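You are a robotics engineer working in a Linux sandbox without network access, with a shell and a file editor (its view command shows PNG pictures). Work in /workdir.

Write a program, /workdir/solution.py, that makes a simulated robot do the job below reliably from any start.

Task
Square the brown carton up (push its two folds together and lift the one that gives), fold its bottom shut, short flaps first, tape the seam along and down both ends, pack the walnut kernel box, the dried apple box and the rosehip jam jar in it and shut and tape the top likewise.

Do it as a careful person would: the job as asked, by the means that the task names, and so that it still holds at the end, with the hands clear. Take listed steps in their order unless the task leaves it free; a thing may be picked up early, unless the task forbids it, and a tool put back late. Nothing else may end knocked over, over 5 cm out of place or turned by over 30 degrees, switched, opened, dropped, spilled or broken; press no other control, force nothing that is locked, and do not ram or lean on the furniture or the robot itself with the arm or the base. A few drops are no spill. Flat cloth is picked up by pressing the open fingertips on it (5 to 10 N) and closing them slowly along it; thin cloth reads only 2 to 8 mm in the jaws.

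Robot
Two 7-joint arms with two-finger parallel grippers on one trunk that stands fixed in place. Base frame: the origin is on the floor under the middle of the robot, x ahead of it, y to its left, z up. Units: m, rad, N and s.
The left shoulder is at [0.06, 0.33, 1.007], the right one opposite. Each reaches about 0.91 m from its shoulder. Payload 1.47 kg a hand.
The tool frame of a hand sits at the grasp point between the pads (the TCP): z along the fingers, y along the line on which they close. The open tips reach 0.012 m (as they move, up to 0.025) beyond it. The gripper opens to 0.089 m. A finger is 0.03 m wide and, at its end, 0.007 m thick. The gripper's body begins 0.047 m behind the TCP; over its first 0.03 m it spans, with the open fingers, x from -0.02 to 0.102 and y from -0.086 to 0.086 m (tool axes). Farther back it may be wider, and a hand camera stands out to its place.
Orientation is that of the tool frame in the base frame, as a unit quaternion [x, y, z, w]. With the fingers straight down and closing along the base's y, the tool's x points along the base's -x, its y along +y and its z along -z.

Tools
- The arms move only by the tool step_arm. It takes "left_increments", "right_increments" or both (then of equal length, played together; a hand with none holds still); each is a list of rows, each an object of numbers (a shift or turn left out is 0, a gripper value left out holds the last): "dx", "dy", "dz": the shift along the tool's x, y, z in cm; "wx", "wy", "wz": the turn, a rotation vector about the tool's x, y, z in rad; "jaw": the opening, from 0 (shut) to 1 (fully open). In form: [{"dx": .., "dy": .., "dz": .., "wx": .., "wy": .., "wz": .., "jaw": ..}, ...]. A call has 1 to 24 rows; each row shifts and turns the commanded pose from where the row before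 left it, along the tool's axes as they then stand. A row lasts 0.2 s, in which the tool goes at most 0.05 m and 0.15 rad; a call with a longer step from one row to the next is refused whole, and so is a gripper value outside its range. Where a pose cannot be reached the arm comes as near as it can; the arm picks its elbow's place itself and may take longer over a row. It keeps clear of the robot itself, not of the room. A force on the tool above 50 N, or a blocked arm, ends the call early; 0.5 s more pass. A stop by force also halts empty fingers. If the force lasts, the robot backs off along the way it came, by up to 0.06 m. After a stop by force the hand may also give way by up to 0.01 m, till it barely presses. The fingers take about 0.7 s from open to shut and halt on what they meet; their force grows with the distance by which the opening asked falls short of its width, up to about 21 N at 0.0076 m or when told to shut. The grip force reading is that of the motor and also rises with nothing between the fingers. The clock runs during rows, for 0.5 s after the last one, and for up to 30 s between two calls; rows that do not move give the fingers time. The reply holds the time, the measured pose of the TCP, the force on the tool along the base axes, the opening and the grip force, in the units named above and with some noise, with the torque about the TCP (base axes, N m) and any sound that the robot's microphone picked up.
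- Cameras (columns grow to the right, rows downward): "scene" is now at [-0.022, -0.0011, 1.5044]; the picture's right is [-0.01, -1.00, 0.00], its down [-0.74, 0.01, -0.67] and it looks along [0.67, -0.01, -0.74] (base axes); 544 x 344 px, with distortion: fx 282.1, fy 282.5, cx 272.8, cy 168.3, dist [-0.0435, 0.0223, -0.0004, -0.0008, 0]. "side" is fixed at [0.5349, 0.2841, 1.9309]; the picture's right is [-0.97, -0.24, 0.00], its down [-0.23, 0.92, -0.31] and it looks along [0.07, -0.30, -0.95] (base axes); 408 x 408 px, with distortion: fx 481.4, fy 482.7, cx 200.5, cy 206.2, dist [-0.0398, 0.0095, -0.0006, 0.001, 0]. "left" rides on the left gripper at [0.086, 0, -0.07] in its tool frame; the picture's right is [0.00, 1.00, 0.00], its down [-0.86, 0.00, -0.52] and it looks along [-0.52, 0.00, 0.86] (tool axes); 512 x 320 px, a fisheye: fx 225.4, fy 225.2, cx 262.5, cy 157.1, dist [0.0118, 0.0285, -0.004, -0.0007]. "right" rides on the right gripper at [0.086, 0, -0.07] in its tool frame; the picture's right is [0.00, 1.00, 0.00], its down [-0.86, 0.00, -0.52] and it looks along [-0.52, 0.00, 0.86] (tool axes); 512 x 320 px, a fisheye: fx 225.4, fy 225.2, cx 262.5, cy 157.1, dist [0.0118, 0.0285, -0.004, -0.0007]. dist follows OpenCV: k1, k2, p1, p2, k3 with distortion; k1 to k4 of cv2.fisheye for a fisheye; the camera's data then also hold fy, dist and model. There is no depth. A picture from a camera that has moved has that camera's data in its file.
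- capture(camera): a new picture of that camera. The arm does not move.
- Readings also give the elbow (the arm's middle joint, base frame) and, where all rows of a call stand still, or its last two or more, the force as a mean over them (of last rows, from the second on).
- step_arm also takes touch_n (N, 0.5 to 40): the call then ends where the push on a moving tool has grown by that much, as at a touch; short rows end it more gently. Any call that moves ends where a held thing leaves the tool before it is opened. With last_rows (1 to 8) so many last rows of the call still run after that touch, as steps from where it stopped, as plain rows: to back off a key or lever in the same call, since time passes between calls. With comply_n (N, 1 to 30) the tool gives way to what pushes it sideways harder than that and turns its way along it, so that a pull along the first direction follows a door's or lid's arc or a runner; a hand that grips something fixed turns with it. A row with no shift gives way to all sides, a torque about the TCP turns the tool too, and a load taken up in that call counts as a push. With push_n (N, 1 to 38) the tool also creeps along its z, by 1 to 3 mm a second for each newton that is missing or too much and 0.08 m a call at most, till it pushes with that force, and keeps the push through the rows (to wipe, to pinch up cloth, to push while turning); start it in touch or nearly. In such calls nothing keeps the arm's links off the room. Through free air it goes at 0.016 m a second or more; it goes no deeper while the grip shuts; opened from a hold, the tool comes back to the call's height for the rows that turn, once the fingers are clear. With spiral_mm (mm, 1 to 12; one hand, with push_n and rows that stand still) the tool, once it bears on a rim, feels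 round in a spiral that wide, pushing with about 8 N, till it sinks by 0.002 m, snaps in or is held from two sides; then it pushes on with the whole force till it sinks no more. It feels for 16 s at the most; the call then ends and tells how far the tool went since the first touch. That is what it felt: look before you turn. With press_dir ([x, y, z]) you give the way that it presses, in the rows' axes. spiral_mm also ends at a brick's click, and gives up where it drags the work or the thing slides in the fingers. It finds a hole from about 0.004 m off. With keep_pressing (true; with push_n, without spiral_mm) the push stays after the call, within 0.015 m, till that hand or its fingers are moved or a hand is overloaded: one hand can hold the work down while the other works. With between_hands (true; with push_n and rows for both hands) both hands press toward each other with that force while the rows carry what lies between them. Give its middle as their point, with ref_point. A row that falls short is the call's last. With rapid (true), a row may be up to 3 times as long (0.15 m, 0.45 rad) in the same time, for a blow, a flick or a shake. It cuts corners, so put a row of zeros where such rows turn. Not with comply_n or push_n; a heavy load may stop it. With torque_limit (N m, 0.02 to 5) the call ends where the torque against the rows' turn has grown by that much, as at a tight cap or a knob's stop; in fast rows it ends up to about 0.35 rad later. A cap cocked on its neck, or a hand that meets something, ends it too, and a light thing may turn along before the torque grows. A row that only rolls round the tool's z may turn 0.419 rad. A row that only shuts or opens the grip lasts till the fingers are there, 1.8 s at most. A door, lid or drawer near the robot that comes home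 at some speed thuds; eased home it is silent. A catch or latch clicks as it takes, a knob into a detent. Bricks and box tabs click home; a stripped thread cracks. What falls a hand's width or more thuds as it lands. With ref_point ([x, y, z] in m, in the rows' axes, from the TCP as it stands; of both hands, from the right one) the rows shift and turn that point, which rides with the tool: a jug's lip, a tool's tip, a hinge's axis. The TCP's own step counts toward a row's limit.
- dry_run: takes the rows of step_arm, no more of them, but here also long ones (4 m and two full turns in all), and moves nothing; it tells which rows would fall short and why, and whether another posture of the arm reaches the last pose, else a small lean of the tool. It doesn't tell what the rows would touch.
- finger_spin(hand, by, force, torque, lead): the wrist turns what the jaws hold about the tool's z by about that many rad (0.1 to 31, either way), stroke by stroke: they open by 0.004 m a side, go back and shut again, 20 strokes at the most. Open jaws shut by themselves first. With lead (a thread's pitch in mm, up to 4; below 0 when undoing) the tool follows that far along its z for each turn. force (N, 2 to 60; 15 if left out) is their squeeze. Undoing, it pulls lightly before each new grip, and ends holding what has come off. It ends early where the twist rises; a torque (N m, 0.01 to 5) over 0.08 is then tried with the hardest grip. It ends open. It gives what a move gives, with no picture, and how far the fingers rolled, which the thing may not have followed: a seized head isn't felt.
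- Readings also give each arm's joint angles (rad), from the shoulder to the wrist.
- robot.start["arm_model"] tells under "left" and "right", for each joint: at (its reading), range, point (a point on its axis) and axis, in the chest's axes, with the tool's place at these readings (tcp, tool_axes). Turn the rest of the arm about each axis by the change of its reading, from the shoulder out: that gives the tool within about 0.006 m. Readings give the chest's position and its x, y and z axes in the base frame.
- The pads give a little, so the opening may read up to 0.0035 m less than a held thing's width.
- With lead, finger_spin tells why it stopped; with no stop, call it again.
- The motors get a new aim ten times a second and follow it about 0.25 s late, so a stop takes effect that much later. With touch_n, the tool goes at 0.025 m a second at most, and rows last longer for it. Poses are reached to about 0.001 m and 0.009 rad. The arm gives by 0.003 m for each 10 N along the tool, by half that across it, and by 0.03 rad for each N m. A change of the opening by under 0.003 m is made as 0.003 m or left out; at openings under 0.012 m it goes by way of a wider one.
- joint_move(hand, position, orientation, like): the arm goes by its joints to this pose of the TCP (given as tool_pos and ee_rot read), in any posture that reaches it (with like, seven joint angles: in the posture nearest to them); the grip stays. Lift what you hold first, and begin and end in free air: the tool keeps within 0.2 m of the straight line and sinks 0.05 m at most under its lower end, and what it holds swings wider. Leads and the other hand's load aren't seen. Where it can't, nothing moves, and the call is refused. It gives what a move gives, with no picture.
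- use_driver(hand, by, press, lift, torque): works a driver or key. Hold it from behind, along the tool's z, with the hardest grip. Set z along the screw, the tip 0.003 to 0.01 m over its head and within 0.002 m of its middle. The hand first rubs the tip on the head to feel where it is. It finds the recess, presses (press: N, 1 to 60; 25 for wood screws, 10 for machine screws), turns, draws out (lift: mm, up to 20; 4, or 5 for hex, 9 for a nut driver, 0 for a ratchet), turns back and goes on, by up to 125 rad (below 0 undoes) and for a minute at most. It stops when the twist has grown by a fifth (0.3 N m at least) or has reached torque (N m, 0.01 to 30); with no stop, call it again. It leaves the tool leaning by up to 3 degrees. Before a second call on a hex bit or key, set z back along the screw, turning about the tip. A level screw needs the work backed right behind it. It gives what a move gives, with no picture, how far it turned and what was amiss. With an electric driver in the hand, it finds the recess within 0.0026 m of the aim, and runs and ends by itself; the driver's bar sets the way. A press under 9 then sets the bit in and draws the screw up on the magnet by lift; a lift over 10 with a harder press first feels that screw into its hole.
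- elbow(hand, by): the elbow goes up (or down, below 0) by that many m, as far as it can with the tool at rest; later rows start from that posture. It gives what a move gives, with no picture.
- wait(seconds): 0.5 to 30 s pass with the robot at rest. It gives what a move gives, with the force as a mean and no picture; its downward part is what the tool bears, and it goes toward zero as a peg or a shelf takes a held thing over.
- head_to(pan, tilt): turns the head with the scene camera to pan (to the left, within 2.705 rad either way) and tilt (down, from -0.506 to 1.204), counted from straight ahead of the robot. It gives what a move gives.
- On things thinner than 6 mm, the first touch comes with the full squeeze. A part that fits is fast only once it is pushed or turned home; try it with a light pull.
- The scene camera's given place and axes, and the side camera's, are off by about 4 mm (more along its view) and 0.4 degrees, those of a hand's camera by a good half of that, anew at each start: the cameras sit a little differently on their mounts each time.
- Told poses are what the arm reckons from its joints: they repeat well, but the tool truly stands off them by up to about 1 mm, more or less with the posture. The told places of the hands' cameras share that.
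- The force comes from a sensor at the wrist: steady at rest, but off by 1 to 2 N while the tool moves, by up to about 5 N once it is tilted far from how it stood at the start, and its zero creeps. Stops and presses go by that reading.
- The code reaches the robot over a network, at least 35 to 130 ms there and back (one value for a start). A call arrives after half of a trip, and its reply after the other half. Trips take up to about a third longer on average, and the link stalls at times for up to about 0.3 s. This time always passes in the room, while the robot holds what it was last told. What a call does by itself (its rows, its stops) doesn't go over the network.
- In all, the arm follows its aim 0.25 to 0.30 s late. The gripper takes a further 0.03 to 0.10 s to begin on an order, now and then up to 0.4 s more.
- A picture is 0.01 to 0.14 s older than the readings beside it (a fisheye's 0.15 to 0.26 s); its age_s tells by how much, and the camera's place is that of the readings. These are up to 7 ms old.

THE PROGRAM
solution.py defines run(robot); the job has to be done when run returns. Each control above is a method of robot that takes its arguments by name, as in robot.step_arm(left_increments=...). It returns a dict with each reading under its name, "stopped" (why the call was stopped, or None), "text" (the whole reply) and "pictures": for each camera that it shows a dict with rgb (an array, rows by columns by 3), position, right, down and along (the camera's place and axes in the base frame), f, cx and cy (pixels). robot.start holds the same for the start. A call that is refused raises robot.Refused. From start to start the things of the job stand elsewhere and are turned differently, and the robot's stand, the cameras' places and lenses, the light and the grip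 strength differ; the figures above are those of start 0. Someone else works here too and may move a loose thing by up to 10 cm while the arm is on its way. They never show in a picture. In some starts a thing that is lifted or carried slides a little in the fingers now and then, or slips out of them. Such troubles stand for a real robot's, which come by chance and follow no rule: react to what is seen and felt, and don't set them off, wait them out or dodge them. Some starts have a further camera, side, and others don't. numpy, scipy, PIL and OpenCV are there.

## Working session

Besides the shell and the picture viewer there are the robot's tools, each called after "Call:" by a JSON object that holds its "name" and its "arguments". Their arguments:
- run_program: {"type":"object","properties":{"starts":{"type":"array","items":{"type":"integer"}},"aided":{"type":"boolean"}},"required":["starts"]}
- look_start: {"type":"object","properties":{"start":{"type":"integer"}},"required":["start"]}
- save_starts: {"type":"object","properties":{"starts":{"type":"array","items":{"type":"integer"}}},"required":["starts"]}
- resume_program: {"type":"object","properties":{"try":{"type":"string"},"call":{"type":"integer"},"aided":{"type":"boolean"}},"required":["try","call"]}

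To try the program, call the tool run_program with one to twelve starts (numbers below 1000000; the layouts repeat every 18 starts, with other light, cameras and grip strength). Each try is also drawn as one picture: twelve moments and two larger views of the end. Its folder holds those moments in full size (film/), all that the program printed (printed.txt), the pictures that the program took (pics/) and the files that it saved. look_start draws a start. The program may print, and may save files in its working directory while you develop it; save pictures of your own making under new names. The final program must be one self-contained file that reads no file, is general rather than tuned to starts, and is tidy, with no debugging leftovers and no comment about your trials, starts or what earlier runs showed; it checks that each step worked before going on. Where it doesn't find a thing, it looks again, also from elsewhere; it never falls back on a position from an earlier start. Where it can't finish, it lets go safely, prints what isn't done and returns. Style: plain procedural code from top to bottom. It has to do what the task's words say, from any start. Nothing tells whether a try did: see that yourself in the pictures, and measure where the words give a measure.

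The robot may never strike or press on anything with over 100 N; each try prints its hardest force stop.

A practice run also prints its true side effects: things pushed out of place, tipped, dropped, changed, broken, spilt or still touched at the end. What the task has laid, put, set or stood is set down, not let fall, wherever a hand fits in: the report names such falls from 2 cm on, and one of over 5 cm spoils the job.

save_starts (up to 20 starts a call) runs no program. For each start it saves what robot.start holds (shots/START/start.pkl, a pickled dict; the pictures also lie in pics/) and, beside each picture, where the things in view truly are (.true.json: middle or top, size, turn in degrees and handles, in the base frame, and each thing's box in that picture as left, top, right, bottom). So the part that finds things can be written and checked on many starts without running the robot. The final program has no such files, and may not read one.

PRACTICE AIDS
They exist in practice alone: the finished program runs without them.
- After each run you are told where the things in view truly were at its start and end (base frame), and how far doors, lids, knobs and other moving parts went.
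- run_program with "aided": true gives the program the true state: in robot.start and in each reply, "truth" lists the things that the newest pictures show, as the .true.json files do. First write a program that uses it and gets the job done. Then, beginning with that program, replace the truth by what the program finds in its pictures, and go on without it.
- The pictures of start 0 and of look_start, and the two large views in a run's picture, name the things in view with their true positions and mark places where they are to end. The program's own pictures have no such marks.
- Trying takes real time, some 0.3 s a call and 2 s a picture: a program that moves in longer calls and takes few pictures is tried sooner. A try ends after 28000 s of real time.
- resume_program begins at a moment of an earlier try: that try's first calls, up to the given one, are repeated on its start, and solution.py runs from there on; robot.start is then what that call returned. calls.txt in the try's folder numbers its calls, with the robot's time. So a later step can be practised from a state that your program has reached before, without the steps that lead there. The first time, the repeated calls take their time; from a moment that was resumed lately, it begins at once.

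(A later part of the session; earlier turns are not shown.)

View /workdir/tmp/a.png

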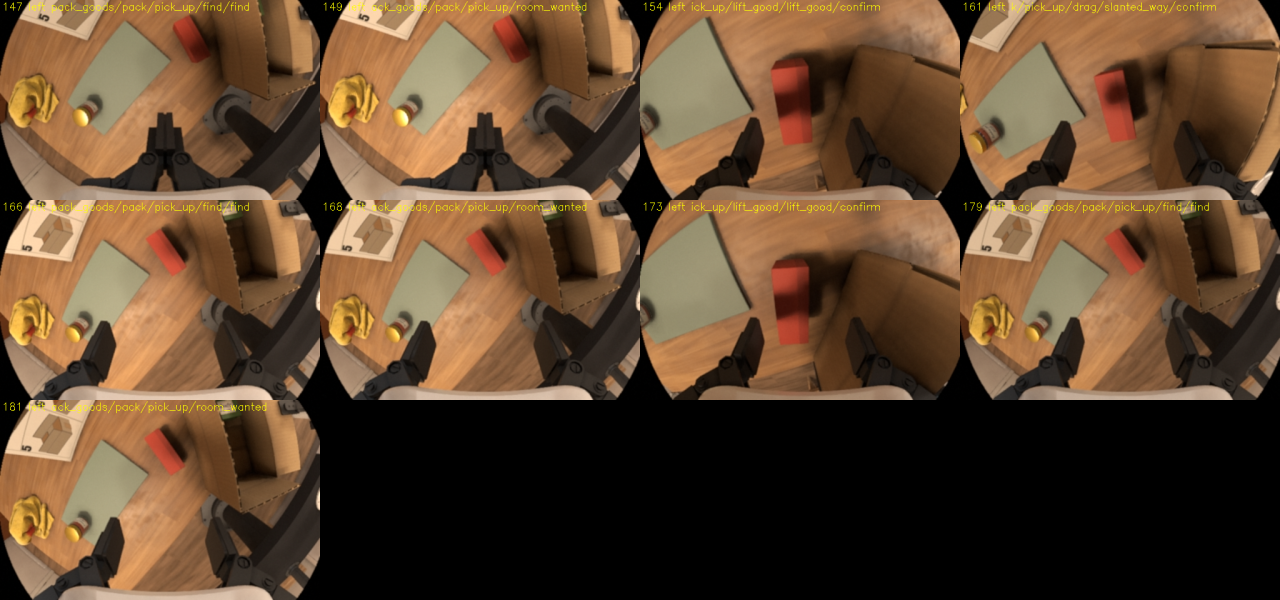

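```bash
cd /workdir; wc -l src/*.py; cat mk.py; cat b.sh; cat src/t.py; cat src/t_full.py
```

```text
   493 src/a_core.py
   441 src/b_see.py
   933 src/c_job.py
    75 src/dbg.py
   124 src/fake.py
    30 src/t.py
     3 src/t_full.py
  2099 total
"""Builds the clean solution.py from the sources."""
import re, ast, collections
text = ''.join(open('src/' + n).read() for n in ('a_core.py', 'b_see.py', 'c_job.py'))
text = ''.join(l for l in text.splitlines(True) if not re.search(r'\b(note|quiet)\(', l))
text = text.replace(' as refusal:', ':')
tree = ast.parse(text)
uses = collections.Counter(n.id for n in ast.walk(tree) if isinstance(n, ast.Name) and isinstance(n.ctx, ast.Load))
for node in tree.body:
    names = [node.name] if isinstance(node, (ast.FunctionDef, ast.ClassDef)) else \
        [n.id for t in getattr(node, 'targets', []) for n in ast.walk(t) if isinstance(n, ast.Name)]
    for n in names:
        if not uses[n] and n != 'run': print('unused', n)
    if isinstance(node, ast.FunctionDef):
        loads = {n.id for n in ast.walk(node) if isinstance(n, ast.Name) and isinstance(n.ctx, ast.Load)}
        stores = {n.id for n in ast.walk(node) if isinstance(n, ast.Name) and isinstance(n.ctx, ast.Store)} | {a.arg for a in ast.walk(node) if isinstance(a, ast.arg)}
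        if stores - loads - {'_'}: print('unused in', node.name, stores - loads - {'_'})
print(len(text.splitlines()), 'lines; longest', max(map(len, text.splitlines())), '; over 130:', sum(len(l) > 130 for l in text.splitlines()))
open('solution.py', 'w').write(text)
cd /workdir; cat src/a_core.py src/b_see.py src/c_job.py src/dbg.py src/t.py > solution.py 2>/dev/null; python3 -m py_compile solution.py
_note = note
def note(*a, file=None):
    if file or a[0] not in ('see',): _note(*a, file=file)
todo = {'walnut kernel box': [72], 'dried apple box': [], JAR: [0, 0, 0, 0]}
_lift = lift_good
def lift_good(name, ways):
    ok = _lift(name, ways)
    if ok and todo[name]:
        tilt = todo[name].pop()
        p, r = shifted(aim['left'], -0.105 * Z + 0.015 * unit(aim['left'][0] - arms['left']['points'][1]))
        side = np.sign(r[0, 1])
        if tilt: p, r = p - 0.035 * Z - 0.05 * X + 0.02 * Y, r @ turn(X, tilt * np.sign(r[1, 1]) * -1)
        go('left', (p, r), step=0.02)
        _call('step_arm', left_increments=[{'jaw': 0.85}] + [{'dz': -1.0}] * 5 if tilt else [{'jaw': (reading('left', 'width') + 0.005) / FULL_JAW}] + [{}] * 3)
        aim['left'] = pose_of('left')
        raise GiveUp('the %s slipped from the fingers' % left_below('left'))
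    return ok
_find = find
def find(name, thing, hand):
    try: return _find(name, thing, hand)
    finally:
        g = TR.get(name)
        if g: note('is', name, g['centre'], g['yaw'], g.get('tilt'))

@guarded
def run(robot):
    seen[CARTON] = SPOT, SPOT_HEADING
    seen.update({'walnut kernel box': (vec(0.756, 0.144, BOARD), -5), 'dried apple box': (vec(0.747, 0.049, BOARD), 0), JAR: (vec(0.764, 0.236, BOARD), 0)})
    sight(CARTON, standing_shape(UPRIGHT), look(*HANDS))
    pack_goods()
@guarded
def run(robot):
    _run(robot)
```

```bash
cd /workdir; cat src/a_core.py
```

```text
"""Makes up a flat carton, tapes its bottom, packs three goods in it and tapes its top.

A pose is a pair (position, rotation matrix) in the base frame. The carton's axes are
ex (across the seam, away from the robot) and ey (along the seam, to the left).
"""
import re
from contextlib import suppress

import cv2
import numpy as np
from scipy.spatial.transform import Rotation

X, Y, Z = np.eye(3)
HANDS = ('left', 'right')
TIP = np.array([0, 0, 0.025])           # end of the shut fingers, in the tool's axes
CAMERA = np.array([0.086, 0, -0.07])     # the hand camera, in the tool's axes
FULL_JAW = 0.0887
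ARM_LENGTH = 0.635                      # from the shoulder to the wrist, nearly stretched

TABLE = 0.74
LENGTH, WIDTH, HEIGHT, FLAP = 0.2, 0.143, 0.096, 0.07
WALL_SPAN = 0.14                        # a short wall, from crease to crease
BOTTOM_UP, UPRIGHT = 0.167, 0.098       # height of the upper creases over the table
FLOOR = 0.008                           # height of the inner bottom over the table
BOARD = TABLE + 0.009
SPOT, SPOT_HEADING = np.array([0.61, -0.2, TABLE]), 54     # where both arms can work on the standing carton
GUN_SPOT = np.array([0.68, -0.53, TABLE])     # where the tape gun has room to turn round its middle
RIGHTING_SPOT = np.array([0.715, -0.51, TABLE])     # where it has room to fall over
CARTON, GUN, JAR = 'carton', 'tape gun', 'rosehip jam jar'
GOODS = {'walnut kernel box': (0.085, 0.052, 0.040),
         'dried apple box': (0.095, 0.055, 0.036),
         JAR: (0.052, 0.052, 0.064)}
PINCH, PACKING_SLIDE = 0.015, 0.065
SPLAY_MOST, SPLAY, SPLAY_REST = -108, -82, -57      # the near top flap: overbent, held open, let go
LYING_TILT, GUN_TILT = 8, 3             # the fingers lean toward the tape gun's head: as it lies, as it hangs
ROLLER = np.array([0.186, 0.034, 0.003])    # the gun's roller from the grasp point: ahead, to the right, down
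HUB = np.array([0.082, -0.028, -0.023])     # the top of the roll's hub, likewise
TOE = np.array([0.193, 0, 0.032])           # the front end of its plate, likewise
GUN_MIDDLE = 0.045                          # how far ahead of the grasp point its middle is
TOPPLED = {'upside down': (180, 3, 0.021),      # how else it can rest: its roll, its pitch, the height of the grasp point
           'on edge': (-90, 22, 0.05), 'handle up': (-90, -51, 0.135)}
TAPING_POSTURE = np.array([-0.9, 1.0, 0.9, 1.4, 1.0, 0.8, 1.5])    # from here the right arm gets round the carton
ROLLER_RADIUS, HUB_RADIUS, ROLL_RADIUS = 0.012, 0.037, 0.054
COLOURS = {'red': (0.85, 0.26, 0.25, 0.13), 'green': (-0.14, 0.52, 0.14, 0.17),     # log(R/G), log(G/B) and their spreads
           'gold': (0.24, 0.9, 0.14, 0.22), 'jam': (0.68, 0.42, 0.18, 0.16),
           'blue': (-0.3, -0.3, 0.22, 0.18), 'orange': (0.53, 0.95, 0.14, 0.25)}

link = {}       # the robot and what it told last
aim = {}        # the commanded pose of each hand
arms = {}       # the joints of each arm
laden = {}      # what each hand holds
seen = {}       # the place and heading in which each thing was seen last
heard = set()   # the sounds that were picked up
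borrowed = {}   # where the tape gun lay and how it sat in the hand, until it is laid back


class GiveUp(Exception):
    """A step of the job cannot be done."""


# ---------------------------------------------------------------- geometry

def vec(*values):
    return np.array(values, float)


def unit(v):
    return np.asarray(v, float) / np.linalg.norm(v)


def sin(degrees):
    return np.sin(np.radians(degrees))


def cos(degrees):
    return np.cos(np.radians(degrees))


def turn(axis, degrees):
    return cv2.Rodrigues(np.asarray(axis, float) * np.radians(degrees))[0]


def turn_vector(rotation):
    return Rotation.from_matrix(rotation).as_rotvec()


def heading_of(v):
    return float(np.degrees(np.arctan2(v[1], v[0])))


def wrap(degrees, period=360):
    return (degrees + period / 2) % period - period / 2


def pointing(heading, down=0):
    return vec(cos(heading) * cos(down), sin(heading) * cos(down), -sin(down))


def axes(heading):
    return pointing(heading), pointing(heading + 90)


def tool(fingers, camera):
    """The orientation with the fingers along one direction and the camera toward another."""
    z = unit(fingers)
    y = unit(np.cross(z, camera))
    return np.column_stack([np.cross(y, z), y, z])


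def placed(point, rotation, spot=TIP):
    """The pose that brings a spot of the tool to a point."""
    return point - rotation @ spot, rotation


def tip_on(point, normal, rotation):
    """The pose in which the shut fingertips touch a face at a point."""
    half = 0.015 * abs(normal @ rotation[:, 0]) + 0.006 * abs(normal @ rotation[:, 1])
    return placed(point + half * normal, rotation)


def shifted(pose, by):
    return pose[0] + by, pose[1]


def backed(pose, by):
    return pose[0] - by * pose[1][:, 2], pose[1]


def tip_reach(width):
    """How far the fingertips reach beyond the grasp point at an opening."""
    return float(np.interp(width, [0, 0.02, 0.04, 0.06, 0.075, FULL_JAW],
                           [0.025, 0.0245, 0.023, 0.02, 0.0165, 0.012]))


def between(a, b, part):
    swing = Rotation.from_rotvec(turn_vector(a[1].T @ b[1]) * part).as_matrix()
    return a[0] + (b[0] - a[0]) * part, a[1] @ swing


def steps_needed(a, b, step, swing):
    return max(1, int(np.ceil(max(np.linalg.norm(b[0] - a[0]) / step,
                                  np.linalg.norm(turn_vector(a[1].T @ b[1])) / swing))))


# ---------------------------------------------------------------- the arms

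def read_arms(start):
    chest = np.array(start['chest position'])
    for hand, model in start['arm_model'].items():
        arms[hand] = dict(at=np.array(model['at']), limits=np.array(model['range']),
                          points=np.array(model['point']) + chest,
                          axes=np.array([unit(a) for a in model['axis']]),
                          tcp=np.array(model['tcp']) + chest,
                          rotation=Rotation.from_matrix(np.array(model['tool_axes']).T).as_matrix())


def forward(hand, joints):
    """The tool's pose and the joints' points and axes at these joint angles."""
    arm = arms[hand]
    rotation, shift = np.eye(3), np.zeros(3)
    points, directions = np.zeros((7, 3)), np.zeros((7, 3))
    for i in range(7):
        points[i], directions[i] = rotation @ arm['points'][i] + shift, rotation @ arm['axes'][i]
        swing = cv2.Rodrigues(directions[i] * (joints[i] - arm['at'][i]))[0]
        rotation, shift = swing @ rotation, swing @ (shift - points[i]) + points[i]
    return (rotation @ arm['tcp'] + shift, rotation @ arm['rotation']), points, directions


def elbow_axes(hand, points):
    """Up and outward, seen across the line from the shoulder to the wrist."""
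    line = unit(points[5] - points[1])
    up = unit(Z - line * line[2])
    return up, np.cross(up, line) * (1 if hand == 'left' else -1)


def solve(hand, target, joints, rounds=15, elbow=None):
    """The joint angles nearest to the given ones that reach a pose, and by how much they miss it.

    With elbow, the elbow also leans outward by that many degrees.
    """
    for _ in range(rounds):
        (position, rotation), points, directions = forward(hand, joints)
        error = np.r_[target[0] - position, 0.3 * turn_vector(target[1] @ rotation.T)]
        jacobian = np.vstack([np.cross(directions, position - points).T, 0.3 * directions.T])
        if elbow is not None:
            up, outward = elbow_axes(hand, points)
            across = outward * cos(elbow) - up * sin(elbow)
            error = np.r_[error, (points[1] - points[3]) @ across]
            jacobian = np.vstack([jacobian, np.r_[np.cross(directions[:3], points[3] - points[:3]) @ across, np.zeros(4)]])
        miss = np.linalg.norm(error)
        if miss < 2e-4:
            break
        change = jacobian.T @ np.linalg.solve(jacobian @ jacobian.T + (1e-5 + 0.02 * miss) * np.eye(len(error)), error)
        joints = joints + change * min(1, 0.4 / np.abs(change).max())
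    return joints, miss


def postures(hand, pose):
    """Joint angles for a pose, with the elbow more or less outward and the wrist bent either way."""
    reach = backed(pose, 0.29)[0] - arms[hand]['points'][1]
    inward = np.radians(heading_of(reach)) * (-1 if hand == 'left' else 1)
    for elbow in (10, 25, 42, 60):
        joints, miss = solve(hand, pose, vec(inward - 0.6, 0.6, 0.8, 1.7, -0.5, 1, 0), 60, elbow)
        flipped = joints * vec(1, 1, 1, 1, 1, -1, 1) + np.pi * vec(0, 0, 0, 0, 1, 0, 1)
        for found, error in ((joints, miss), solve(hand, pose, flipped, 60, elbow)):
            if error < 1e-3:
                yield wrap(found, 2 * np.pi)


def ease(hand, joints, path):
    """How far, at the worst, the arm stays from its limits, its dead points and the table along a path."""
    low, high = arms[hand]['limits'].T
    worst = []
    for last, target in zip(path[:1] + path, path):
        count = steps_needed(last, target, 0.04, 0.2)
        for i in range(count):
            joints, miss = solve(hand, between(last, target, (i + 1) / count), joints)
            if miss > 1e-3:
                return -1
            points = forward(hand, joints)[1]
            up, outward = elbow_axes(hand, points)
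            lean = np.arctan2((points[3] - points[1]) @ outward, (points[3] - points[1]) @ up)
            worst.append(min((joints - low).min(), (high - joints).min(), joints[3] - 0.5, lean + 0.35, 1.75 - lean,
                             0.15 + abs(joints[1]), 0.15 + abs(joints[5]),
                             10 * max(0.45 - points[5, 0], points[5, 2] - TABLE - 0.125)))
    return min(worst) + 0.1 * np.mean(worst)


# ---------------------------------------------------------------- moving

def call(name, **arguments):
    reply = getattr(link['robot'], name)(**arguments)
    if name != 'capture':
        link['reply'] = reply
        heard.update(re.findall(r'\w+', ' '.join(re.findall('heard:(.*)', reply['text']))))
    return reply


def reading(hand, name):
    return link['reply'][hand + '_' + name]


def pose_of(hand):
    return np.array(reading(hand, 'tool_pos')), Rotation.from_quat(reading(hand, 'ee_rot')).as_matrix()


def force_on(hand):
    return np.array(reading(hand, 'wrist_force'))


def tip_of(hand):
    position, rotation = pose_of(hand)
    return position + rotation @ TIP


def rows_to(hand, poses, jaw):
    """The rows that take a hand's commanded pose through these poses."""
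    rows = []
    for target in poses:
        position, rotation = aim[hand]
        values = np.r_[100 * rotation.T @ (target[0] - position), turn_vector(rotation.T @ target[1])]
        rows.append(dict(zip(('dx', 'dy', 'dz', 'wx', 'wy', 'wz'), np.round(values, 6).tolist())))
        if jaw is not None:
            rows[-1]['jaw'] = min(1.0, float(jaw) / FULL_JAW)
        aim[hand] = target
    return rows


def left_below(hand):
    """Notes that what a hand held has to be looked for below it. The goods may then stand on the board or beside it."""
    name = laden.pop(hand)
    place, heading = seen[name]
    seen[name] = np.r_[aim[hand][0][:2], (TABLE + BOARD) / 2 if name in GOODS else place[2]], heading
    return name


def trouble_of(stop):
    """Words for a stop."""
    for hand in laden:
        if 'left the tool' in stop and (hand + ' hand' in stop or len(laden) == 1):
            return 'the %s slipped from the fingers' % left_below(hand)
    return 'the arms were stopped: ' + stop


def move(left=None, right=None, step=0.04, swing=0.13, rest=0, left_jaw=None, right_jaw=None, touch=None):
    """Takes each hand through its poses, in step with the other. True if a touch ended it."""
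    paths = {hand: path if isinstance(path, list) else [path]
             for hand, path in zip(HANDS, (left, right)) if path is not None}
    jaws = dict(left=left_jaw, right=right_jaw)
    for hand in HANDS:
        if jaws[hand]:
            laden.pop(hand, None)
    poses, last = {hand: [] for hand in paths}, dict(aim)
    for i in range(max(len(path) for path in paths.values())):
        targets = {hand: path[min(i, len(path) - 1)] for hand, path in paths.items()}
        count = max(steps_needed(last[hand], targets[hand], step, swing) for hand in paths)
        for hand in paths:
            poses[hand] += [between(last[hand], targets[hand], (j + 1) / count) for j in range(count)]
        last = targets
    for hand in paths:
        poses[hand] += [last[hand]] * rest
    for first in range(0, len(poses[hand]), 24):
        arguments = {hand + '_increments': rows_to(hand, poses[hand][first:first + 24], jaws[hand]) for hand in paths}
        reply = call('step_arm', **arguments, **({} if touch is None else {'touch_n': touch}))
        stop, wanted = reply['stopped'], dict(aim)
        if stop:
            aim.update({hand: pose_of(hand) for hand in HANDS})
        for hand, name in laden.items():
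            if name != CARTON and reading(hand, 'width') < 0.008:
                raise GiveUp('the %s slipped from the fingers' % left_below(hand))
        if stop:
            if touch is not None and 'as was asked' in stop:
                return True
            if 'left the tool' not in stop or any(hand + ' hand' in stop for hand in laden):
                raise GiveUp(trouble_of(stop))
            done = first + int(re.search(r'\d+', stop)[0]) - 1
            remaining = [poses[hand][done:] if hand in paths else wanted[hand] for hand in HANDS]
            return move(*remaining, step, swing, 0, left_jaw, right_jaw, touch)
        for hand in paths:
            if hand + ' hand out of reach' in reply['text']:
                aim[hand] = pose_of(hand)
                if np.linalg.norm(wanted[hand][0] - aim[hand][0]) > 0.015:
                    raise GiveUp('the %s hand cannot reach its place' % hand)
    return False


def go(hand, path, jaw=None, **options):
    return move(**{hand: path, hand + '_jaw': jaw}, **options)


def shift(hand, by, **options):
    return go(hand, shifted(aim[hand], by), **options)


def grip(hand, opening):
    """Sets the jaws, waits for them and tells their opening."""
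    go(hand, aim[hand], jaw=opening, rest=5)
    return reading(hand, 'width')


def take(hand, name, least, most):
    """Shuts the jaws on a thing, and checks by their opening that they have it."""
    width = grip(hand, 0)
    if not least < width < most:
        grip(hand, width + 0.014)
        raise GiveUp('the %s hand missed the %s' % (hand, name))
    laden[hand] = name


def feel(hand, by, force=2.0):
    """Moves slowly until the hand touches something. True if it did. The other hand keeps its push."""
    other = HANDS[hand == 'left']
    pushing_toward = aim[other]
    touched = shift(hand, by, step=0.003, touch=force)
    if np.linalg.norm(pushing_toward[0] - aim[other][0]) > 0.002:
        go(other, pushing_toward, step=0.005)
    return touched


def steady_force(hand):
    go(hand, aim[hand], rest=3)
    return force_on(hand)


def press(hand, direction, force, zero, depth=0.03):
    """Leans along a direction until the hand pushes with this force. True if it does."""
    gone = 0
    for _ in range(8):
        missing = force + (force_on(hand) - zero) @ direction
        if abs(missing) < 1.5:
            return True
        more = float(np.clip(0.0007 * missing, -0.008, min(0.008, depth - gone)))
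        gone += more
        shift(hand, more * direction, step=0.004, rest=3)
    return False


def lowest(hand, joints):
    """The height of the lowest part of the hand, or of the tape gun in it."""
    position, rotation = forward(hand, joints)[0]
    spots = [2 * TIP, 1.2 * CAMERA, vec(0, 0.08, -0.06), vec(0, -0.08, -0.06)]
    if hand == 'right' and hand in laden:
        spots.append(turn(Y, -GUN_TILT) @ TOE)
    return position[2] + min(rotation[2] @ spot for spot in spots)


def swing_to(hand, goal):
    """Takes the arm through free air to these joint angles. Where the hand would dip on the way, the shoulder lifts it."""
    for step in (0.6, 0.3, 0.15, 0.15):
        start = np.array(reading(hand, 'joint angles'))

        def way(part, lift):
            return start + (goal - start) * part - lift * sin(180 * part) * np.eye(7)[1]

        floor = min(lowest(hand, start), lowest(hand, goal), 1.0) - 0.01
        lift = max(np.arange(0, 1.1, 0.1), key=lambda lift: min(
            [floor] + [lowest(hand, way(part, lift)) for part in np.linspace(0.1, 0.9, 9)]))
        count = int(max(np.abs(goal - start).max(), 4 * lift) / step) + 1
        for joints in (way((i + 1) / count, lift) for i in range(count)):
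            pose = forward(hand, joints)[0]
            try:
                reply = call('joint_move', hand=hand, position=pose[0].tolist(), like=joints.tolist(),
                             orientation=Rotation.from_matrix(pose[1]).as_quat().tolist())
            except link['robot'].Refused as refusal:
                note('refused', hand, joints, refusal)
                if step > 0.15:
                    break
                continue
            aim[hand] = pose
            if reply['stopped']:
                aim.update({hand: pose_of(hand) for hand in HANDS})
                raise GiveUp(trouble_of(reply['stopped']))
        if np.abs(goal - reading(hand, 'joint angles')).max() < 0.25:
            return
    raise GiveUp('the %s arm did not get into its posture' % hand)


def plan(hand, paths):
    """The ease of the easiest of these paths, its number and the best posture to begin it in."""
    choices = [(ease(hand, joints, path), i, joints) for i, path in enumerate(paths) for joints in postures(hand, path[0])]
    return max(choices, key=lambda choice: choice[0], default=(-1, 0, None))


def enter(hand, *paths):
    """Swings the arm to the start of the easiest of these paths, in the best posture for it. Tells which."""
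    score, i, joints = plan(hand, paths)
    if score < 0.06 or link.get("verbose"): note('enter', hand, i, score, joints)
    if score < 0:
        raise GiveUp('the %s hand cannot reach its work' % hand)
    swing_to(hand, joints)
    return i


def rise(hand, height=1.08):
    """Lifts the hand, and draws it in as far as the arm's length asks."""
    lift = max(0, height - aim[hand][0][2]) * Z
    points = forward(hand, reading(hand, 'joint angles'))[1]
    wrist = points[5] + lift - points[1]
    excess = np.linalg.norm(wrist[:2]) - np.sqrt(ARM_LENGTH ** 2 - wrist[2] ** 2)
    shift(hand, lift - max(0, excess) * pointing(heading_of(wrist)))


def park(hand):
    """Lifts the hand clear and swings it out of the head camera's view."""
    rise(hand)
    swing_to(hand, vec(-1.3, 0.25, 0.8, 1.7, -0.2, 1.5, -0.4))


def let_go(hand):
    """Lowers what the hand holds until it rests, and opens the fingers."""
    feel(hand, min(0, TABLE + 0.005 - tip_of(hand)[2]) * Z)
    if laden[hand] != CARTON:
        left_below(hand)
    grip(hand, reading(hand, 'width') + 0.014)


def withdraw(hand):
    """Lifts the hand clear. It lets go of what it holds, but for the tape gun, which it lifts only near the carton."""
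    if laden.get(hand) == GUN:
        if aim[hand][0][1] > GUN_SPOT[1] + 0.08:
            rise(hand, 1.16)
        return
    if hand in laden:
        let_go(hand)
    if aim[hand][0][2] < 1.0:
        go(hand, backed(aim[hand], 0.05), step=0.02)
        rise(hand, 1.04)


def attempt(hands, step, *arguments):
    """Does a step. If it goes wrong, takes these hands clear and begins it anew."""
    for tries_left in range(5, -1, -1):
        try:
            return step(*arguments)
        except GiveUp as trouble:
            if not tries_left:
                raise
            print('Trying again, because %s.' % trouble)
            for hand in hands:
                with suppress(GiveUp):
                    withdraw(hand)


def view_from(hand, point, distance=0.31):
    """Brings the hand's camera to a clear view of a point."""
    outward = heading_of(point - arms[hand]['points'][1])
    for lean in (15, 30, 45):
        views = [[placed(point - distance * pointing(heading, 105 - lean),
                         tool(pointing(heading, 90 - lean), pointing(heading)), CAMERA)]
                 for heading in outward + vec(0, -25, 25)]
        if plan(hand, views)[0] > 0.3:
            break
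    enter(hand, *views)
```

```bash
cd /workdir; cat src/b_see.py
```

```text
# ---------------------------------------------------------------- pictures

def project(picture, points):
    """The pixels at which points show."""
    x, y, z = [(points - picture['position']) @ picture[axis] for axis in ('right', 'down', 'along')]
    k = picture['dist']
    if picture['model'] == 'fisheye':
        across = np.hypot(x, y) + 1e-9
        angle = np.arctan2(across, z)
        scale = angle * np.polyval([k[3], k[2], k[1], k[0], 1], angle ** 2) / across
    else:
        z = np.maximum(z, 1e-3)
        scale = np.polyval([k[1], k[0], 1], (x * x + y * y) / (z * z)) / z
    return np.stack([picture['cx'] + picture['f'] * x * scale, picture['cy'] + picture['fy'] * y * scale], -1)


def edge_maps(log):
    """For each of twelve directions, how clearly a step of colour or a thin line runs that way through each pixel.

    Card and wood differ mostly in tint, so that counts most.
    """
    colours = log @ np.array([[2, 2, 2], [-17, 30, -13], [5, 0, -5]], np.float32).T
    columns, rows = np.meshgrid(np.arange(-9, 10), np.arange(-9, 10))
    maps = []
    for angle in range(0, 180, 15):
        along, across = columns * cos(angle) + rows * sin(angle), (rows * cos(angle) - columns * sin(angle)) / 1.5
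        bell = np.exp(-(along / 4) ** 2 / 2 - across ** 2 / 2)
        step, line = across * bell, (across ** 2 - np.average(across ** 2, weights=bell)) * bell
        maps.append(np.sqrt(sum((cv2.filter2D(colours, -1, 2 * kernel / np.abs(kernel).sum()) ** 2).sum(-1)
                                for kernel in (step, 1.3 * line))))
    maps = np.dstack(maps)
    nearby = cv2.blur(cv2.dilate(maps.max(-1), np.ones((7, 7))), (7, 7))
    return (maps - maps.mean(-1, keepdims=True)) / (0.6 + 0.6 * nearby[..., None])


def clear_view(picture, pose, width):
    """Which pixels of a hand's camera are not taken up by its fingers, its body or the lens's rim."""
    clear = np.zeros(picture['rgb'].shape[:2], np.uint8)
    cv2.circle(clear, (round(picture['cx']), round(picture['cy'])), round(1.1 * picture['f']), 1, -1)
    end = tip_reach(width)
    for side in (1, -1):
        for near, far, inner, outer, half in ((end - 0.04, end, width / 2, width / 2 + 0.011, 0.015),
                                              (-0.045, end - 0.04, width / 2, 0.03 + 0.5 * width, 0.018),
                                              (-0.07, -0.047, 0, 0.05 + 0.42 * width, 0.022)):
            corners = vec(*[(x, side * y, z) for x in (-half, half) for y in (inner, outer) for z in (near, far)])
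            pixels = project(picture, pose[0] + corners @ pose[1].T)
            cv2.fillConvexPoly(clear, cv2.convexHull(np.round(pixels).astype(np.int32)), 0)
    return cv2.erode(clear, np.ones((9, 9))).astype(np.float32)


def prepared(picture, clear):
    """Adds the picture's edges and, for each of the known colours, how well each pixel matches it."""
    rgb = picture['rgb'].astype(np.float32)
    log = np.log(rgb + 0.05 * np.median(rgb) + 1)
    hue = cv2.GaussianBlur(log[..., :2] - log[..., 1:], (0, 0), 0.7)
    paint = np.dstack([np.exp(-(((hue - colour[:2]) / colour[2:]) ** 2).sum(-1) / 2) for colour in COLOURS.values()])
    clear = clear[..., None]
    return dict(picture, clear=clear, edges=edge_maps(log) * clear, paint=paint.astype(np.float32) * clear)


def look(*cameras):
    """Fresh pictures from these cameras."""
    hands = {camera: aim[camera] for camera in cameras if camera in HANDS}
    if hands:
        move(**hands, rest=1)
    pictures = []
    for camera in cameras:
        picture = call('capture', camera=camera)['pictures'][camera]
        pictures.append(prepared(picture, clear_view(picture, pose_of(camera), reading(camera, 'width'))
                                 if camera in HANDS else np.ones(picture['rgb'].shape[:2], np.float32)))
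    return pictures


def sample(maps, pixels, layers):
    """The values of a stack of maps at pixels, each from its own layer; 0 outside the picture."""
    height, width, depth = maps.shape
    corner = np.floor(pixels).astype(int)
    part = pixels - corner
    within = (corner >= 0).all(-1) & (corner < (width - 1, height - 1)).all(-1)
    index = np.where(within, (corner[..., 1] * width + corner[..., 0]) * depth + layers, 0)
    upper, lower = [maps.take(index + row) * (1 - part[..., 0]) + maps.take(index + row + depth) * part[..., 0]
                    for row in (0, width * depth)]
    return within * (upper * (1 - part[..., 1]) + lower * part[..., 1])


# ---------------------------------------------------------------- shapes

def pieces(start, end):
    count = max(1, round(np.linalg.norm(end - start) / 0.012))
    points = np.linspace(start, end, count + 1)
    return list(zip(points[:-1], points[1:]))


def ring(middle, radius, count):
    around = np.linspace(0, 360, count + 1)
    return middle + radius * np.stack([cos(around), sin(around), 0 * around], -1)


def circle(middle, radius, count=24):
    points = ring(middle, radius, count)
    return list(zip(points[:-1], points[1:]))


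def outline(panel):
    corner, a, b = panel
    return pieces(corner, corner + a) + pieces(corner + b, corner + a + b) \
        + pieces(corner, corner + b) + pieces(corner + a, corner + a + b)


def block(low, high):
    """The top and the four sides of a block, each as a corner and two sides."""
    x, y, z = np.diag(high - low)
    return [(low + z, x, y), (low, x, z), (low + y, x, z), (low, y, z), (low + x, y, z)]


def shape(panels, lines, spots=(), unlike=()):
    """A thing in its own frame: panels that hide what is behind them, short pieces of its edges,
    spots that have a colour and spots beside it that have not."""
    return dict(panels=np.reshape(panels, (-1, 3, 3)), lines=np.reshape(lines, (-1, 2, 3)),
                spots=np.reshape([spot[0] for spot in [*spots, *unlike]], (-1, 3)),
                colours=np.array([list(COLOURS).index(spot[1]) for spot in [*spots, *unlike]], int),
                signs=np.r_[np.ones(len(spots)), -np.ones(len(unlike))])


def carton_panels(angle, upper, lower):
    """The walls and flaps of the upright carton, from the middle of its walls.

    The angle is that between two walls; upper holds the inward angles of the near, far, left and right flap.
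    """
    span = WALL_SPAN * (X * sin(angle) - Y * cos(angle)) + 0.005 * X
    near_right = -span / 2 - (LENGTH + 0.002) / 2 * Y - HEIGHT / 2 * Z
    length = (LENGTH + 0.002) * Y
    walls = [(near_right, length), (near_right + span + length, -length),
             (near_right + length, span), (near_right + span, -span)]
    panels = []
    for i, ((corner, side), bend) in enumerate(zip(walls, upper)):
        inward, gap, inset = np.cross(unit(side), Z), 0.003 * unit(side), 0.004 * Z * (i > 1)
        panels += [(corner + inset, side, HEIGHT * Z - 2 * inset),
                   (corner + HEIGHT * Z - inset + gap, side - 2 * gap, FLAP * (Z * cos(bend) + inward * sin(bend)))]
        if lower:
            panels.append((corner + inset + gap, side - 2 * gap, -FLAP * Z))
    return np.array(panels)


def edges_of(panels):
    return [piece for panel in panels for piece in outline(panel)]


def standing_shape(height, flaps=(0, 0, 0, 0)):
    """The carton on the table with its upper creases at this height. What lies deep inside is too dark to count."""
    panels = carton_panels(87, flaps, height > HEIGHT + FLAP / 2)
    panels[:, 0] += (height - HEIGHT / 2) * Z
    dark = vec(0.004 - WIDTH / 2, 0.002 - LENGTH / 2, height - 0.012), (WIDTH - 0.008) * X, (LENGTH - 0.004) * Y
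    return shape([*panels, dark], edges_of(panels))


def taped_shape(height):
    """The shut carton without its seam, which the tape hides."""
    thing = standing_shape(height, (90, 90, 90, 90))
    return dict(thing, lines=thing['lines'][np.abs(thing['lines'][..., 0]).max(1) > 0.015])


def lying_shape(angle):
    """The carton lying on a long wall, from the middle of that wall."""
    panels = carton_panels(angle, (0, 0, 0, 0), True) @ turn(Y, -90).T
    panels[:, 0] += (WALL_SPAN * (Z * sin(angle) - Y * cos(angle)) + 0.009 * Z) / 2
    return shape(panels, edges_of(panels))


def good_shape(name):
    length, width, height = GOODS[name]
    if length == width:
        lid = [(point, 'gold') for radius in (0.009, 0.02) for point in ring(height * Z, radius, 8)[1:]]
        jam = [(point, 'jam') for point in ring(0.03 * Z, width / 2, 8)[1:]]
        return shape(block(vec(-0.017, -0.017, 0), vec(0.017, 0.017, height - 0.002)), circle((height - 0.001) * Z, 0.025),
                     lid + jam, [(point, 'gold') for point in ring(0.055 * Z, 0.042, 18)[1:]])
    colour = 'green' if 'walnut' in name else 'red'
    panels = block(vec(-length / 2, -width / 2, 0), vec(length / 2, width / 2, height))
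    rim = [(vec(x * (length / 2 - 0.004), y * (width / 2 - 0.004), height), colour)
           for x in (-1, -0.5, 0, 0.5, 1) for y in (-1, 0, 1) if abs(x) == 1 or y]
    sides = [(corner + i * a + j * b, colour) for corner, a, b in panels[1:] for i in (0.15, 0.85) for j in (0.15, 0.85)]
    return shape(panels, edges_of(panels), rim + sides)


def gun_shape():
    """The tape gun as it lies, from its grasp point."""
    hub, handle = HUB * (1, -1, -1), block(vec(-0.105, -0.011, -0.016), vec(0.021, 0.011, 0.012))[0]
    return shape([], circle(hub, HUB_RADIUS) + circle(hub, ROLL_RADIUS) + outline(handle),
                 [(point, 'blue') for point in ring(hub, 0.026, 8)[1:]]
                 + [(point, 'orange') for point in ring(hub, 0.046, 8)[1:]]
                 + [(vec(x, 0, 0.012), 'blue') for x in np.linspace(-0.095, 0.01, 12)])


def toppled_shape(roll, pitch, height):
    """The tape gun when it has rolled over, with its head raised by a pitch and its grasp point at a height."""
    faces = [HUB * (1, -1, -1) - depth * Z for depth in (0, 0.05)]
    handle = block(vec(-0.105, -0.011, -0.016), vec(0.021, 0.011, 0.012))
    handle.append((handle[0][0] - 0.028 * Z, *handle[0][1:]))
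    core = block(faces[1] - vec(0.037, 0.037, -0.002), faces[0] + vec(0.037, 0.037, -0.002))
    plate = vec(0.005, -0.03, -0.03), 0.18 * X, 0.055 * Y
    paint = [(face, radius, colour) for face in faces for radius, colour in ((0.026, 'blue'), (0.046, 'orange'))] \
        + [(faces[0] - depth * Z, ROLL_RADIUS, 'orange') for depth in (0.012, 0.038)]
    thing = shape(handle + core + [plate],
                  edges_of(handle) + [piece for face in faces for radius in (HUB_RADIUS, ROLL_RADIUS)
                                      for piece in circle(face, radius)],
                  [(point, colour) for middle, radius, colour in paint for point in ring(middle, radius, 14)[1:]]
                  + [(corner + part * a + b / 2, 'blue') for corner, a, b in handle if a[0]
                     for part in np.linspace(0.08, 0.8, 12)])
    rotation, lift = turn(Y, -pitch) @ turn(X, roll), (height - TOE[2]) * Z
    return dict(thing, panels=thing['panels'] @ rotation.T + np.outer((1, 0, 0), lift),
                lines=thing['lines'] @ rotation.T + lift, spots=thing['spots'] @ rotation.T + lift)


# ---------------------------------------------------------------- finding things

def unhidden(points, panels, eye):
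    """Which points no panel hides from an eye."""
    clear = np.ones(len(points), bool)
    for corner, a, b in panels:
        basis = np.linalg.inv(np.column_stack([a, b, unit(np.cross(a, b))]))
        origin, ends = basis @ (eye - corner), (points - corner) @ basis.T
        through = (origin[2] * ends[:, 2] < 0) & (np.abs(ends[:, 2]) > 0.001)
        hits = origin + (ends - origin) * (origin[2] / (origin[2] - ends[:, 2] + 1e-12))[:, None]
        clear &= ~(through & (hits[:, :2] > 0).all(1) & (hits[:, :2] < 1).all(1))
    return clear


def search(score, start, spans, steps, rounds):
    """The values near start with the best score, from ever finer grids round the best ones so far.

    The score is asked for many rows of values at once, and for the number of the round.
    """
    def grid(spans, steps):
        ranges = [np.arange(-round(span / step), round(span / step) + 1) * step for span, step in zip(spans, steps)]
        return np.stack(np.meshgrid(*ranges), -1).reshape(-1, len(start))

    steps = np.array(steps, float)
    rows = start + grid(spans, steps)
    for level in range(rounds):
        scores = np.concatenate([score(rows[i:i + 1000], level) for i in range(0, len(rows), 1000)])
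        best = rows[np.argsort(-scores)[:60 // (level + 1)]]
        steps = steps / 2
        rows = np.unique((best[:, None] + grid(np.minimum(spans, steps), steps)).reshape(-1, len(start)).round(6), axis=0)
    return best[0]


def drawn(picture, lines):
    """The middles of short lines in a picture, and the numbers of their directions."""
    ends = project(picture, lines)
    way = ends[..., 1, :] - ends[..., 0, :]
    return ends.mean(-2), np.round(np.arctan2(way[..., 1], way[..., 0]) / np.radians(15)).astype(int) % 12


def visible_parts(thing, picture, pose):
    """What a picture would show of a thing in a pose: pieces of edge, none twice, and spots, their colours and weights."""
    eye = pose[1].T @ (picture['position'] - pose[0])
    lines = thing['lines'][unhidden(thing['lines'].mean(1), thing['panels'], eye)]
    middles, directions = drawn(picture, pose[0] + lines @ pose[1].T)
    same = (np.linalg.norm(middles[:, None] - middles, axis=-1) < picture['f'] / 70) \
        & (np.abs(wrap(directions[:, None] - directions, 12)) < 2)
    kept = []
    for i in range(len(lines)):
        if not same[i, kept].any():
            kept.append(i)
    shown = unhidden(thing['spots'], thing['panels'], eye)
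    signs = thing['signs'][shown]
    return lines[kept], thing['spots'][shown], thing['colours'][shown], signs / max(1, (signs > 0).sum())


def agreement(thing, pictures, poses, guess, step):
    """A function that tells how well the pictures show a thing, for rows of values that poses turns into its poses."""
    pose = [part[0] for part in poses(np.array([guess]))]
    parts = [visible_parts(thing, picture, pose) for picture in pictures]
    blurred = {}

    def score(rows, level):
        positions, rotations = poses(rows)
        total = 0
        for i, (picture, (lines, spots, colours, weights)) in enumerate(zip(pictures, parts)):
            if (i, level) not in blurred:
                distance = np.linalg.norm(pose[0] + lines.mean(1) @ pose[1].T - picture['position'], axis=1).mean()
                spread = max(0.3, 0.5 * step * picture['f'] / distance / 2 ** level)
                edges, paint = [cv2.GaussianBlur(picture[key], (0, 0), spread) for key in ('edges', 'paint')]
                blurred[i, level] = edges * np.hypot(1, spread / 2), paint
            edges, paint = blurred[i, level]
            ends, dots = [positions[:, None] + points.reshape(-1, 3) @ rotations.transpose(0, 2, 1)
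                          for points in (lines, spots)]
            total = total + sample(edges, *drawn(picture, ends.reshape(len(rows), -1, 2, 3))).sum(1) \
                + len(lines) * sample(paint, project(picture, dots), colours) @ weights
        return total

    return score


def quality(thing, pictures, pose):
    """How clearly the pictures show a thing in a pose: its edges count up to about 0.7, its colours up to 1."""
    edges, paint = np.zeros(2), np.zeros(2)
    for picture in pictures:
        lines, spots, colours, weights = visible_parts(thing, picture, pose)
        middles, directions = drawn(picture, pose[0] + lines @ pose[1].T)
        dots = project(picture, pose[0] + spots @ pose[1].T)
        edges += sample(picture['edges'], middles, directions).sum(), sample(picture['clear'], middles, 0).sum()
        paint += sample(picture['paint'], dots, colours) @ weights, sample(picture['clear'], dots, 0) @ weights.clip(0)
    return edges[0] / max(edges[1], 0.1 * len(thing['lines']), 15) + paint[0] / max(paint[1], 0.5)


def fit(thing, pictures, place, heading, reach, swing):
    """The place and heading near these at which a thing fits the pictures best, and how well it fits there."""
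    def poses(rows):
        rotations = Rotation.from_rotvec(np.outer(rows[:, 2], Z), degrees=True).as_matrix()
        return np.c_[rows[:, :2], np.full(len(rows), place[2])], rotations

    size = np.linalg.norm(thing['lines'][..., :2], axis=-1).mean()

    def refined(start, reach, swing, step):
        score = agreement(thing, pictures, poses, start, step)
        return search(score, start, (*np.broadcast_to(reach, 2), swing), (step, step, np.degrees(step / size)), 4)

    fits = []
    for scope in ((0.024, min(swing, 10), 0.008), (reach, swing, 0.012))[:1 + (np.max(reach) > 0.03)]:
        x, y, angle = refined(refined(vec(place[0], place[1], heading), *scope), 0.008, min(swing, 0.4 / size), 0.004)
        fits.append((vec(x, y, place[2]), angle, quality(thing, pictures, (vec(x, y, place[2]), turn(Z, angle)))))
    return fits[-1] if fits[-1][2] > 1.1 * fits[0][2] else fits[0]


def sight(name, thing, pictures, reach=0.12, swing=30):
    """Looks for a thing round where it was seen last. True if it shows; its place is then noted."""
    place, heading, clarity = fit(thing, pictures, *seen[name], reach, swing * (name != JAR))
    close, far = {CARTON: (0.15, 0.2), GUN: (1.0, 0.48)}.get(name, (0.48, 0.48))
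    if clarity > (close if pictures[0]['model'] == 'fisheye' else far):
        seen[name] = place, heading
        return True
    return False


def find(name, thing, hand):
    """Looks at a thing with a hand's camera. If it does not show, searches with the head's and looks from elsewhere."""
    top = np.r_[thing['lines'].mean((0, 1))[:2], thing['lines'][..., 2].max()]
    for aside in (0, 0, 0.12, -0.12):
        view_from(hand, seen[name][0] + turn(Z, seen[name][1]) @ top + aside * Y, 0.36 if top[2] < 0.02 else 0.3)
        if sight(name, thing, look(hand), 0.12 + abs(aside), 40):
            return seen[name]
        park(hand)
        sight(name, thing, look('scene'), 0.3, 45 if name == CARTON else 90)
    raise GiveUp('the %s was not found' % name)


def find_gun():
    """Finds the tape gun likewise, and tells how it rests. That it has toppled is believed only when two looks agree."""
    shapes, sightings = dict({rest: toppled_shape(*TOPPLED[rest]) for rest in TOPPLED}, flat=gun_shape()), []

    def likeliest(pictures, reach, least):
        fits = {rest: fit(thing, pictures, *seen[GUN], reach, 180) for rest, thing in shapes.items()}
        rest = max(fits, key=lambda rest: fits[rest][2])
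        note('shows', rest, *fits[rest], [f[2] for f in fits.values()])
        if fits[rest][2] < least:
            return None
        seen[GUN] = fits[rest][:2]
        return rest

    for aside in (0, 0, 0.12, -0.12, 0):
        view_from('right', seen[GUN][0] + turn(Z, seen[GUN][1]) @ vec(0.04, 0.02, 0.023) + aside * Y, 0.3)
        pictures = look('right')
        if sight(GUN, shapes['flat'], pictures, 0.22, 180):
            return 'flat'
        rest = likeliest(pictures, 0.22, 0.75)
        if rest in TOPPLED and any(rest == was and np.linalg.norm(seen[GUN][0] - place) < 0.02 for was, place in sightings):
            return rest
        sightings.append((rest, seen[GUN][0]))
        if not rest:
            park('right')
            likeliest(look('scene'), 0.3, 0.48)
    raise GiveUp('the tape gun was not found')


def confirm(name, thing, *cameras):
    """Looks again from close by, and tells the thing's place if it is still where the hand is heading."""
    place, heading = seen[name]
    if not sight(name, thing, look(*cameras)) or np.linalg.norm(seen[name][0] - place) > 0.018 \
            or abs(seen[name][1] - heading) > 7:
        raise GiveUp('the %s is no longer where it was' % name)
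    return seen[name]


def survey():
    """Takes the arms out of the way and looks over the table for everything."""
    for hand in HANDS:
        park(hand)
    call('head_to', pan=-0.2, tilt=0.85)
    pictures = look('scene')
    seen.update({CARTON: (vec(0.68, -0.2, TABLE), 0), GUN: (vec(0.68, -0.52, TABLE + 0.032), 0)})
    sight(CARTON, lying_shape(2), pictures, (0.15, 0.25), 40)
    sight(GUN, gun_shape(), pictures, (0.17, 0.25), 60)
    for name in GOODS:
        seen[name] = vec(0.73, 0.15, BOARD), 0
        if not sight(name, good_shape(name), pictures, (0.23, 0.3), 90):
            find(name, good_shape(name), 'left')
            park('left')


def taped(picture, points, across):
    """Whether tape, which is much more orange than the card beside it, lies over all these points. Slivers do not count."""
    log = np.log(cv2.blur(picture['rgb'].astype(np.float32), (3, 3)) + 3)
    orange = cv2.morphologyEx(log[..., 0] - log[..., 2], cv2.MORPH_CLOSE, np.ones((7, 7)))[..., None]
    on, beside = [sample(orange, project(picture, vec(points + aside, points - aside)), 0)
                  for aside in (0.01 * across, 0.05 * across)]
    quiet('tape', on.min(0) - beside.mean(0))
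    return (on.min(0) - beside.mean(0)).min() > 0.14


def gun_in_hand():
    """By its roll: how far the gun has slid in the fingers, in its own axes, and the tilt of the fingers against it."""
    pictures = look('right')
    position, rotation = pose_of('right')

    def tilted(angles):
        return rotation @ Rotation.from_rotvec(np.outer(-angles, Y), degrees=True).as_matrix()

    def about_grasp(rows):
        return position + np.einsum('nij,nj->ni', tilted(rows[:, 3]), HUB + rows[:, :3]), tilted(rows[:, 3])

    def about_hub(rows):
        return position + rows[:, :3] @ rotation.T, tilted(rows[:, 3])

    rims = circle(0 * Z, HUB_RADIUS, 60) + circle(0 * Z, ROLL_RADIUS, 60)
    paint = [(point, colour) for radius, colour in ((0.031, 'blue'), (0.045, 'orange'))
             for point in ring(0 * Z, radius, 12)[1:]]
    roll = shape([], rims, paint, [(point, 'blue') for point in ring(0 * Z, 0.045, 24)[1:]])
    start = vec(0.012, 0, 0, 9)
    rough = search(agreement(roll, pictures, about_grasp, start, 0.002), start,
                   (0.028, 0.006, 0, 15), (0.002, 0.002, 1, 1.5), 3)
    start = np.r_[turn(Y, -rough[3]) @ (HUB + rough[:3]), rough[3]]
    best = search(agreement(shape([], rims), pictures, about_hub, start, 0.001), start,
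                  (0.004, 0.001, 0.004, 10), (0.001, 0.001, 0.001, 2), 4)
    clarity = quality(roll, pictures, [part[0] for part in about_hub(best[None])])
    quiet('in hand', turn(Y, best[3]) @ best[:3] - HUB, best[3], clarity)
    if clarity < 0.7:
        raise GiveUp('the tape gun has slid far through the fingers')
    return turn(Y, best[3]) @ best[:3] - HUB, best[3]
```

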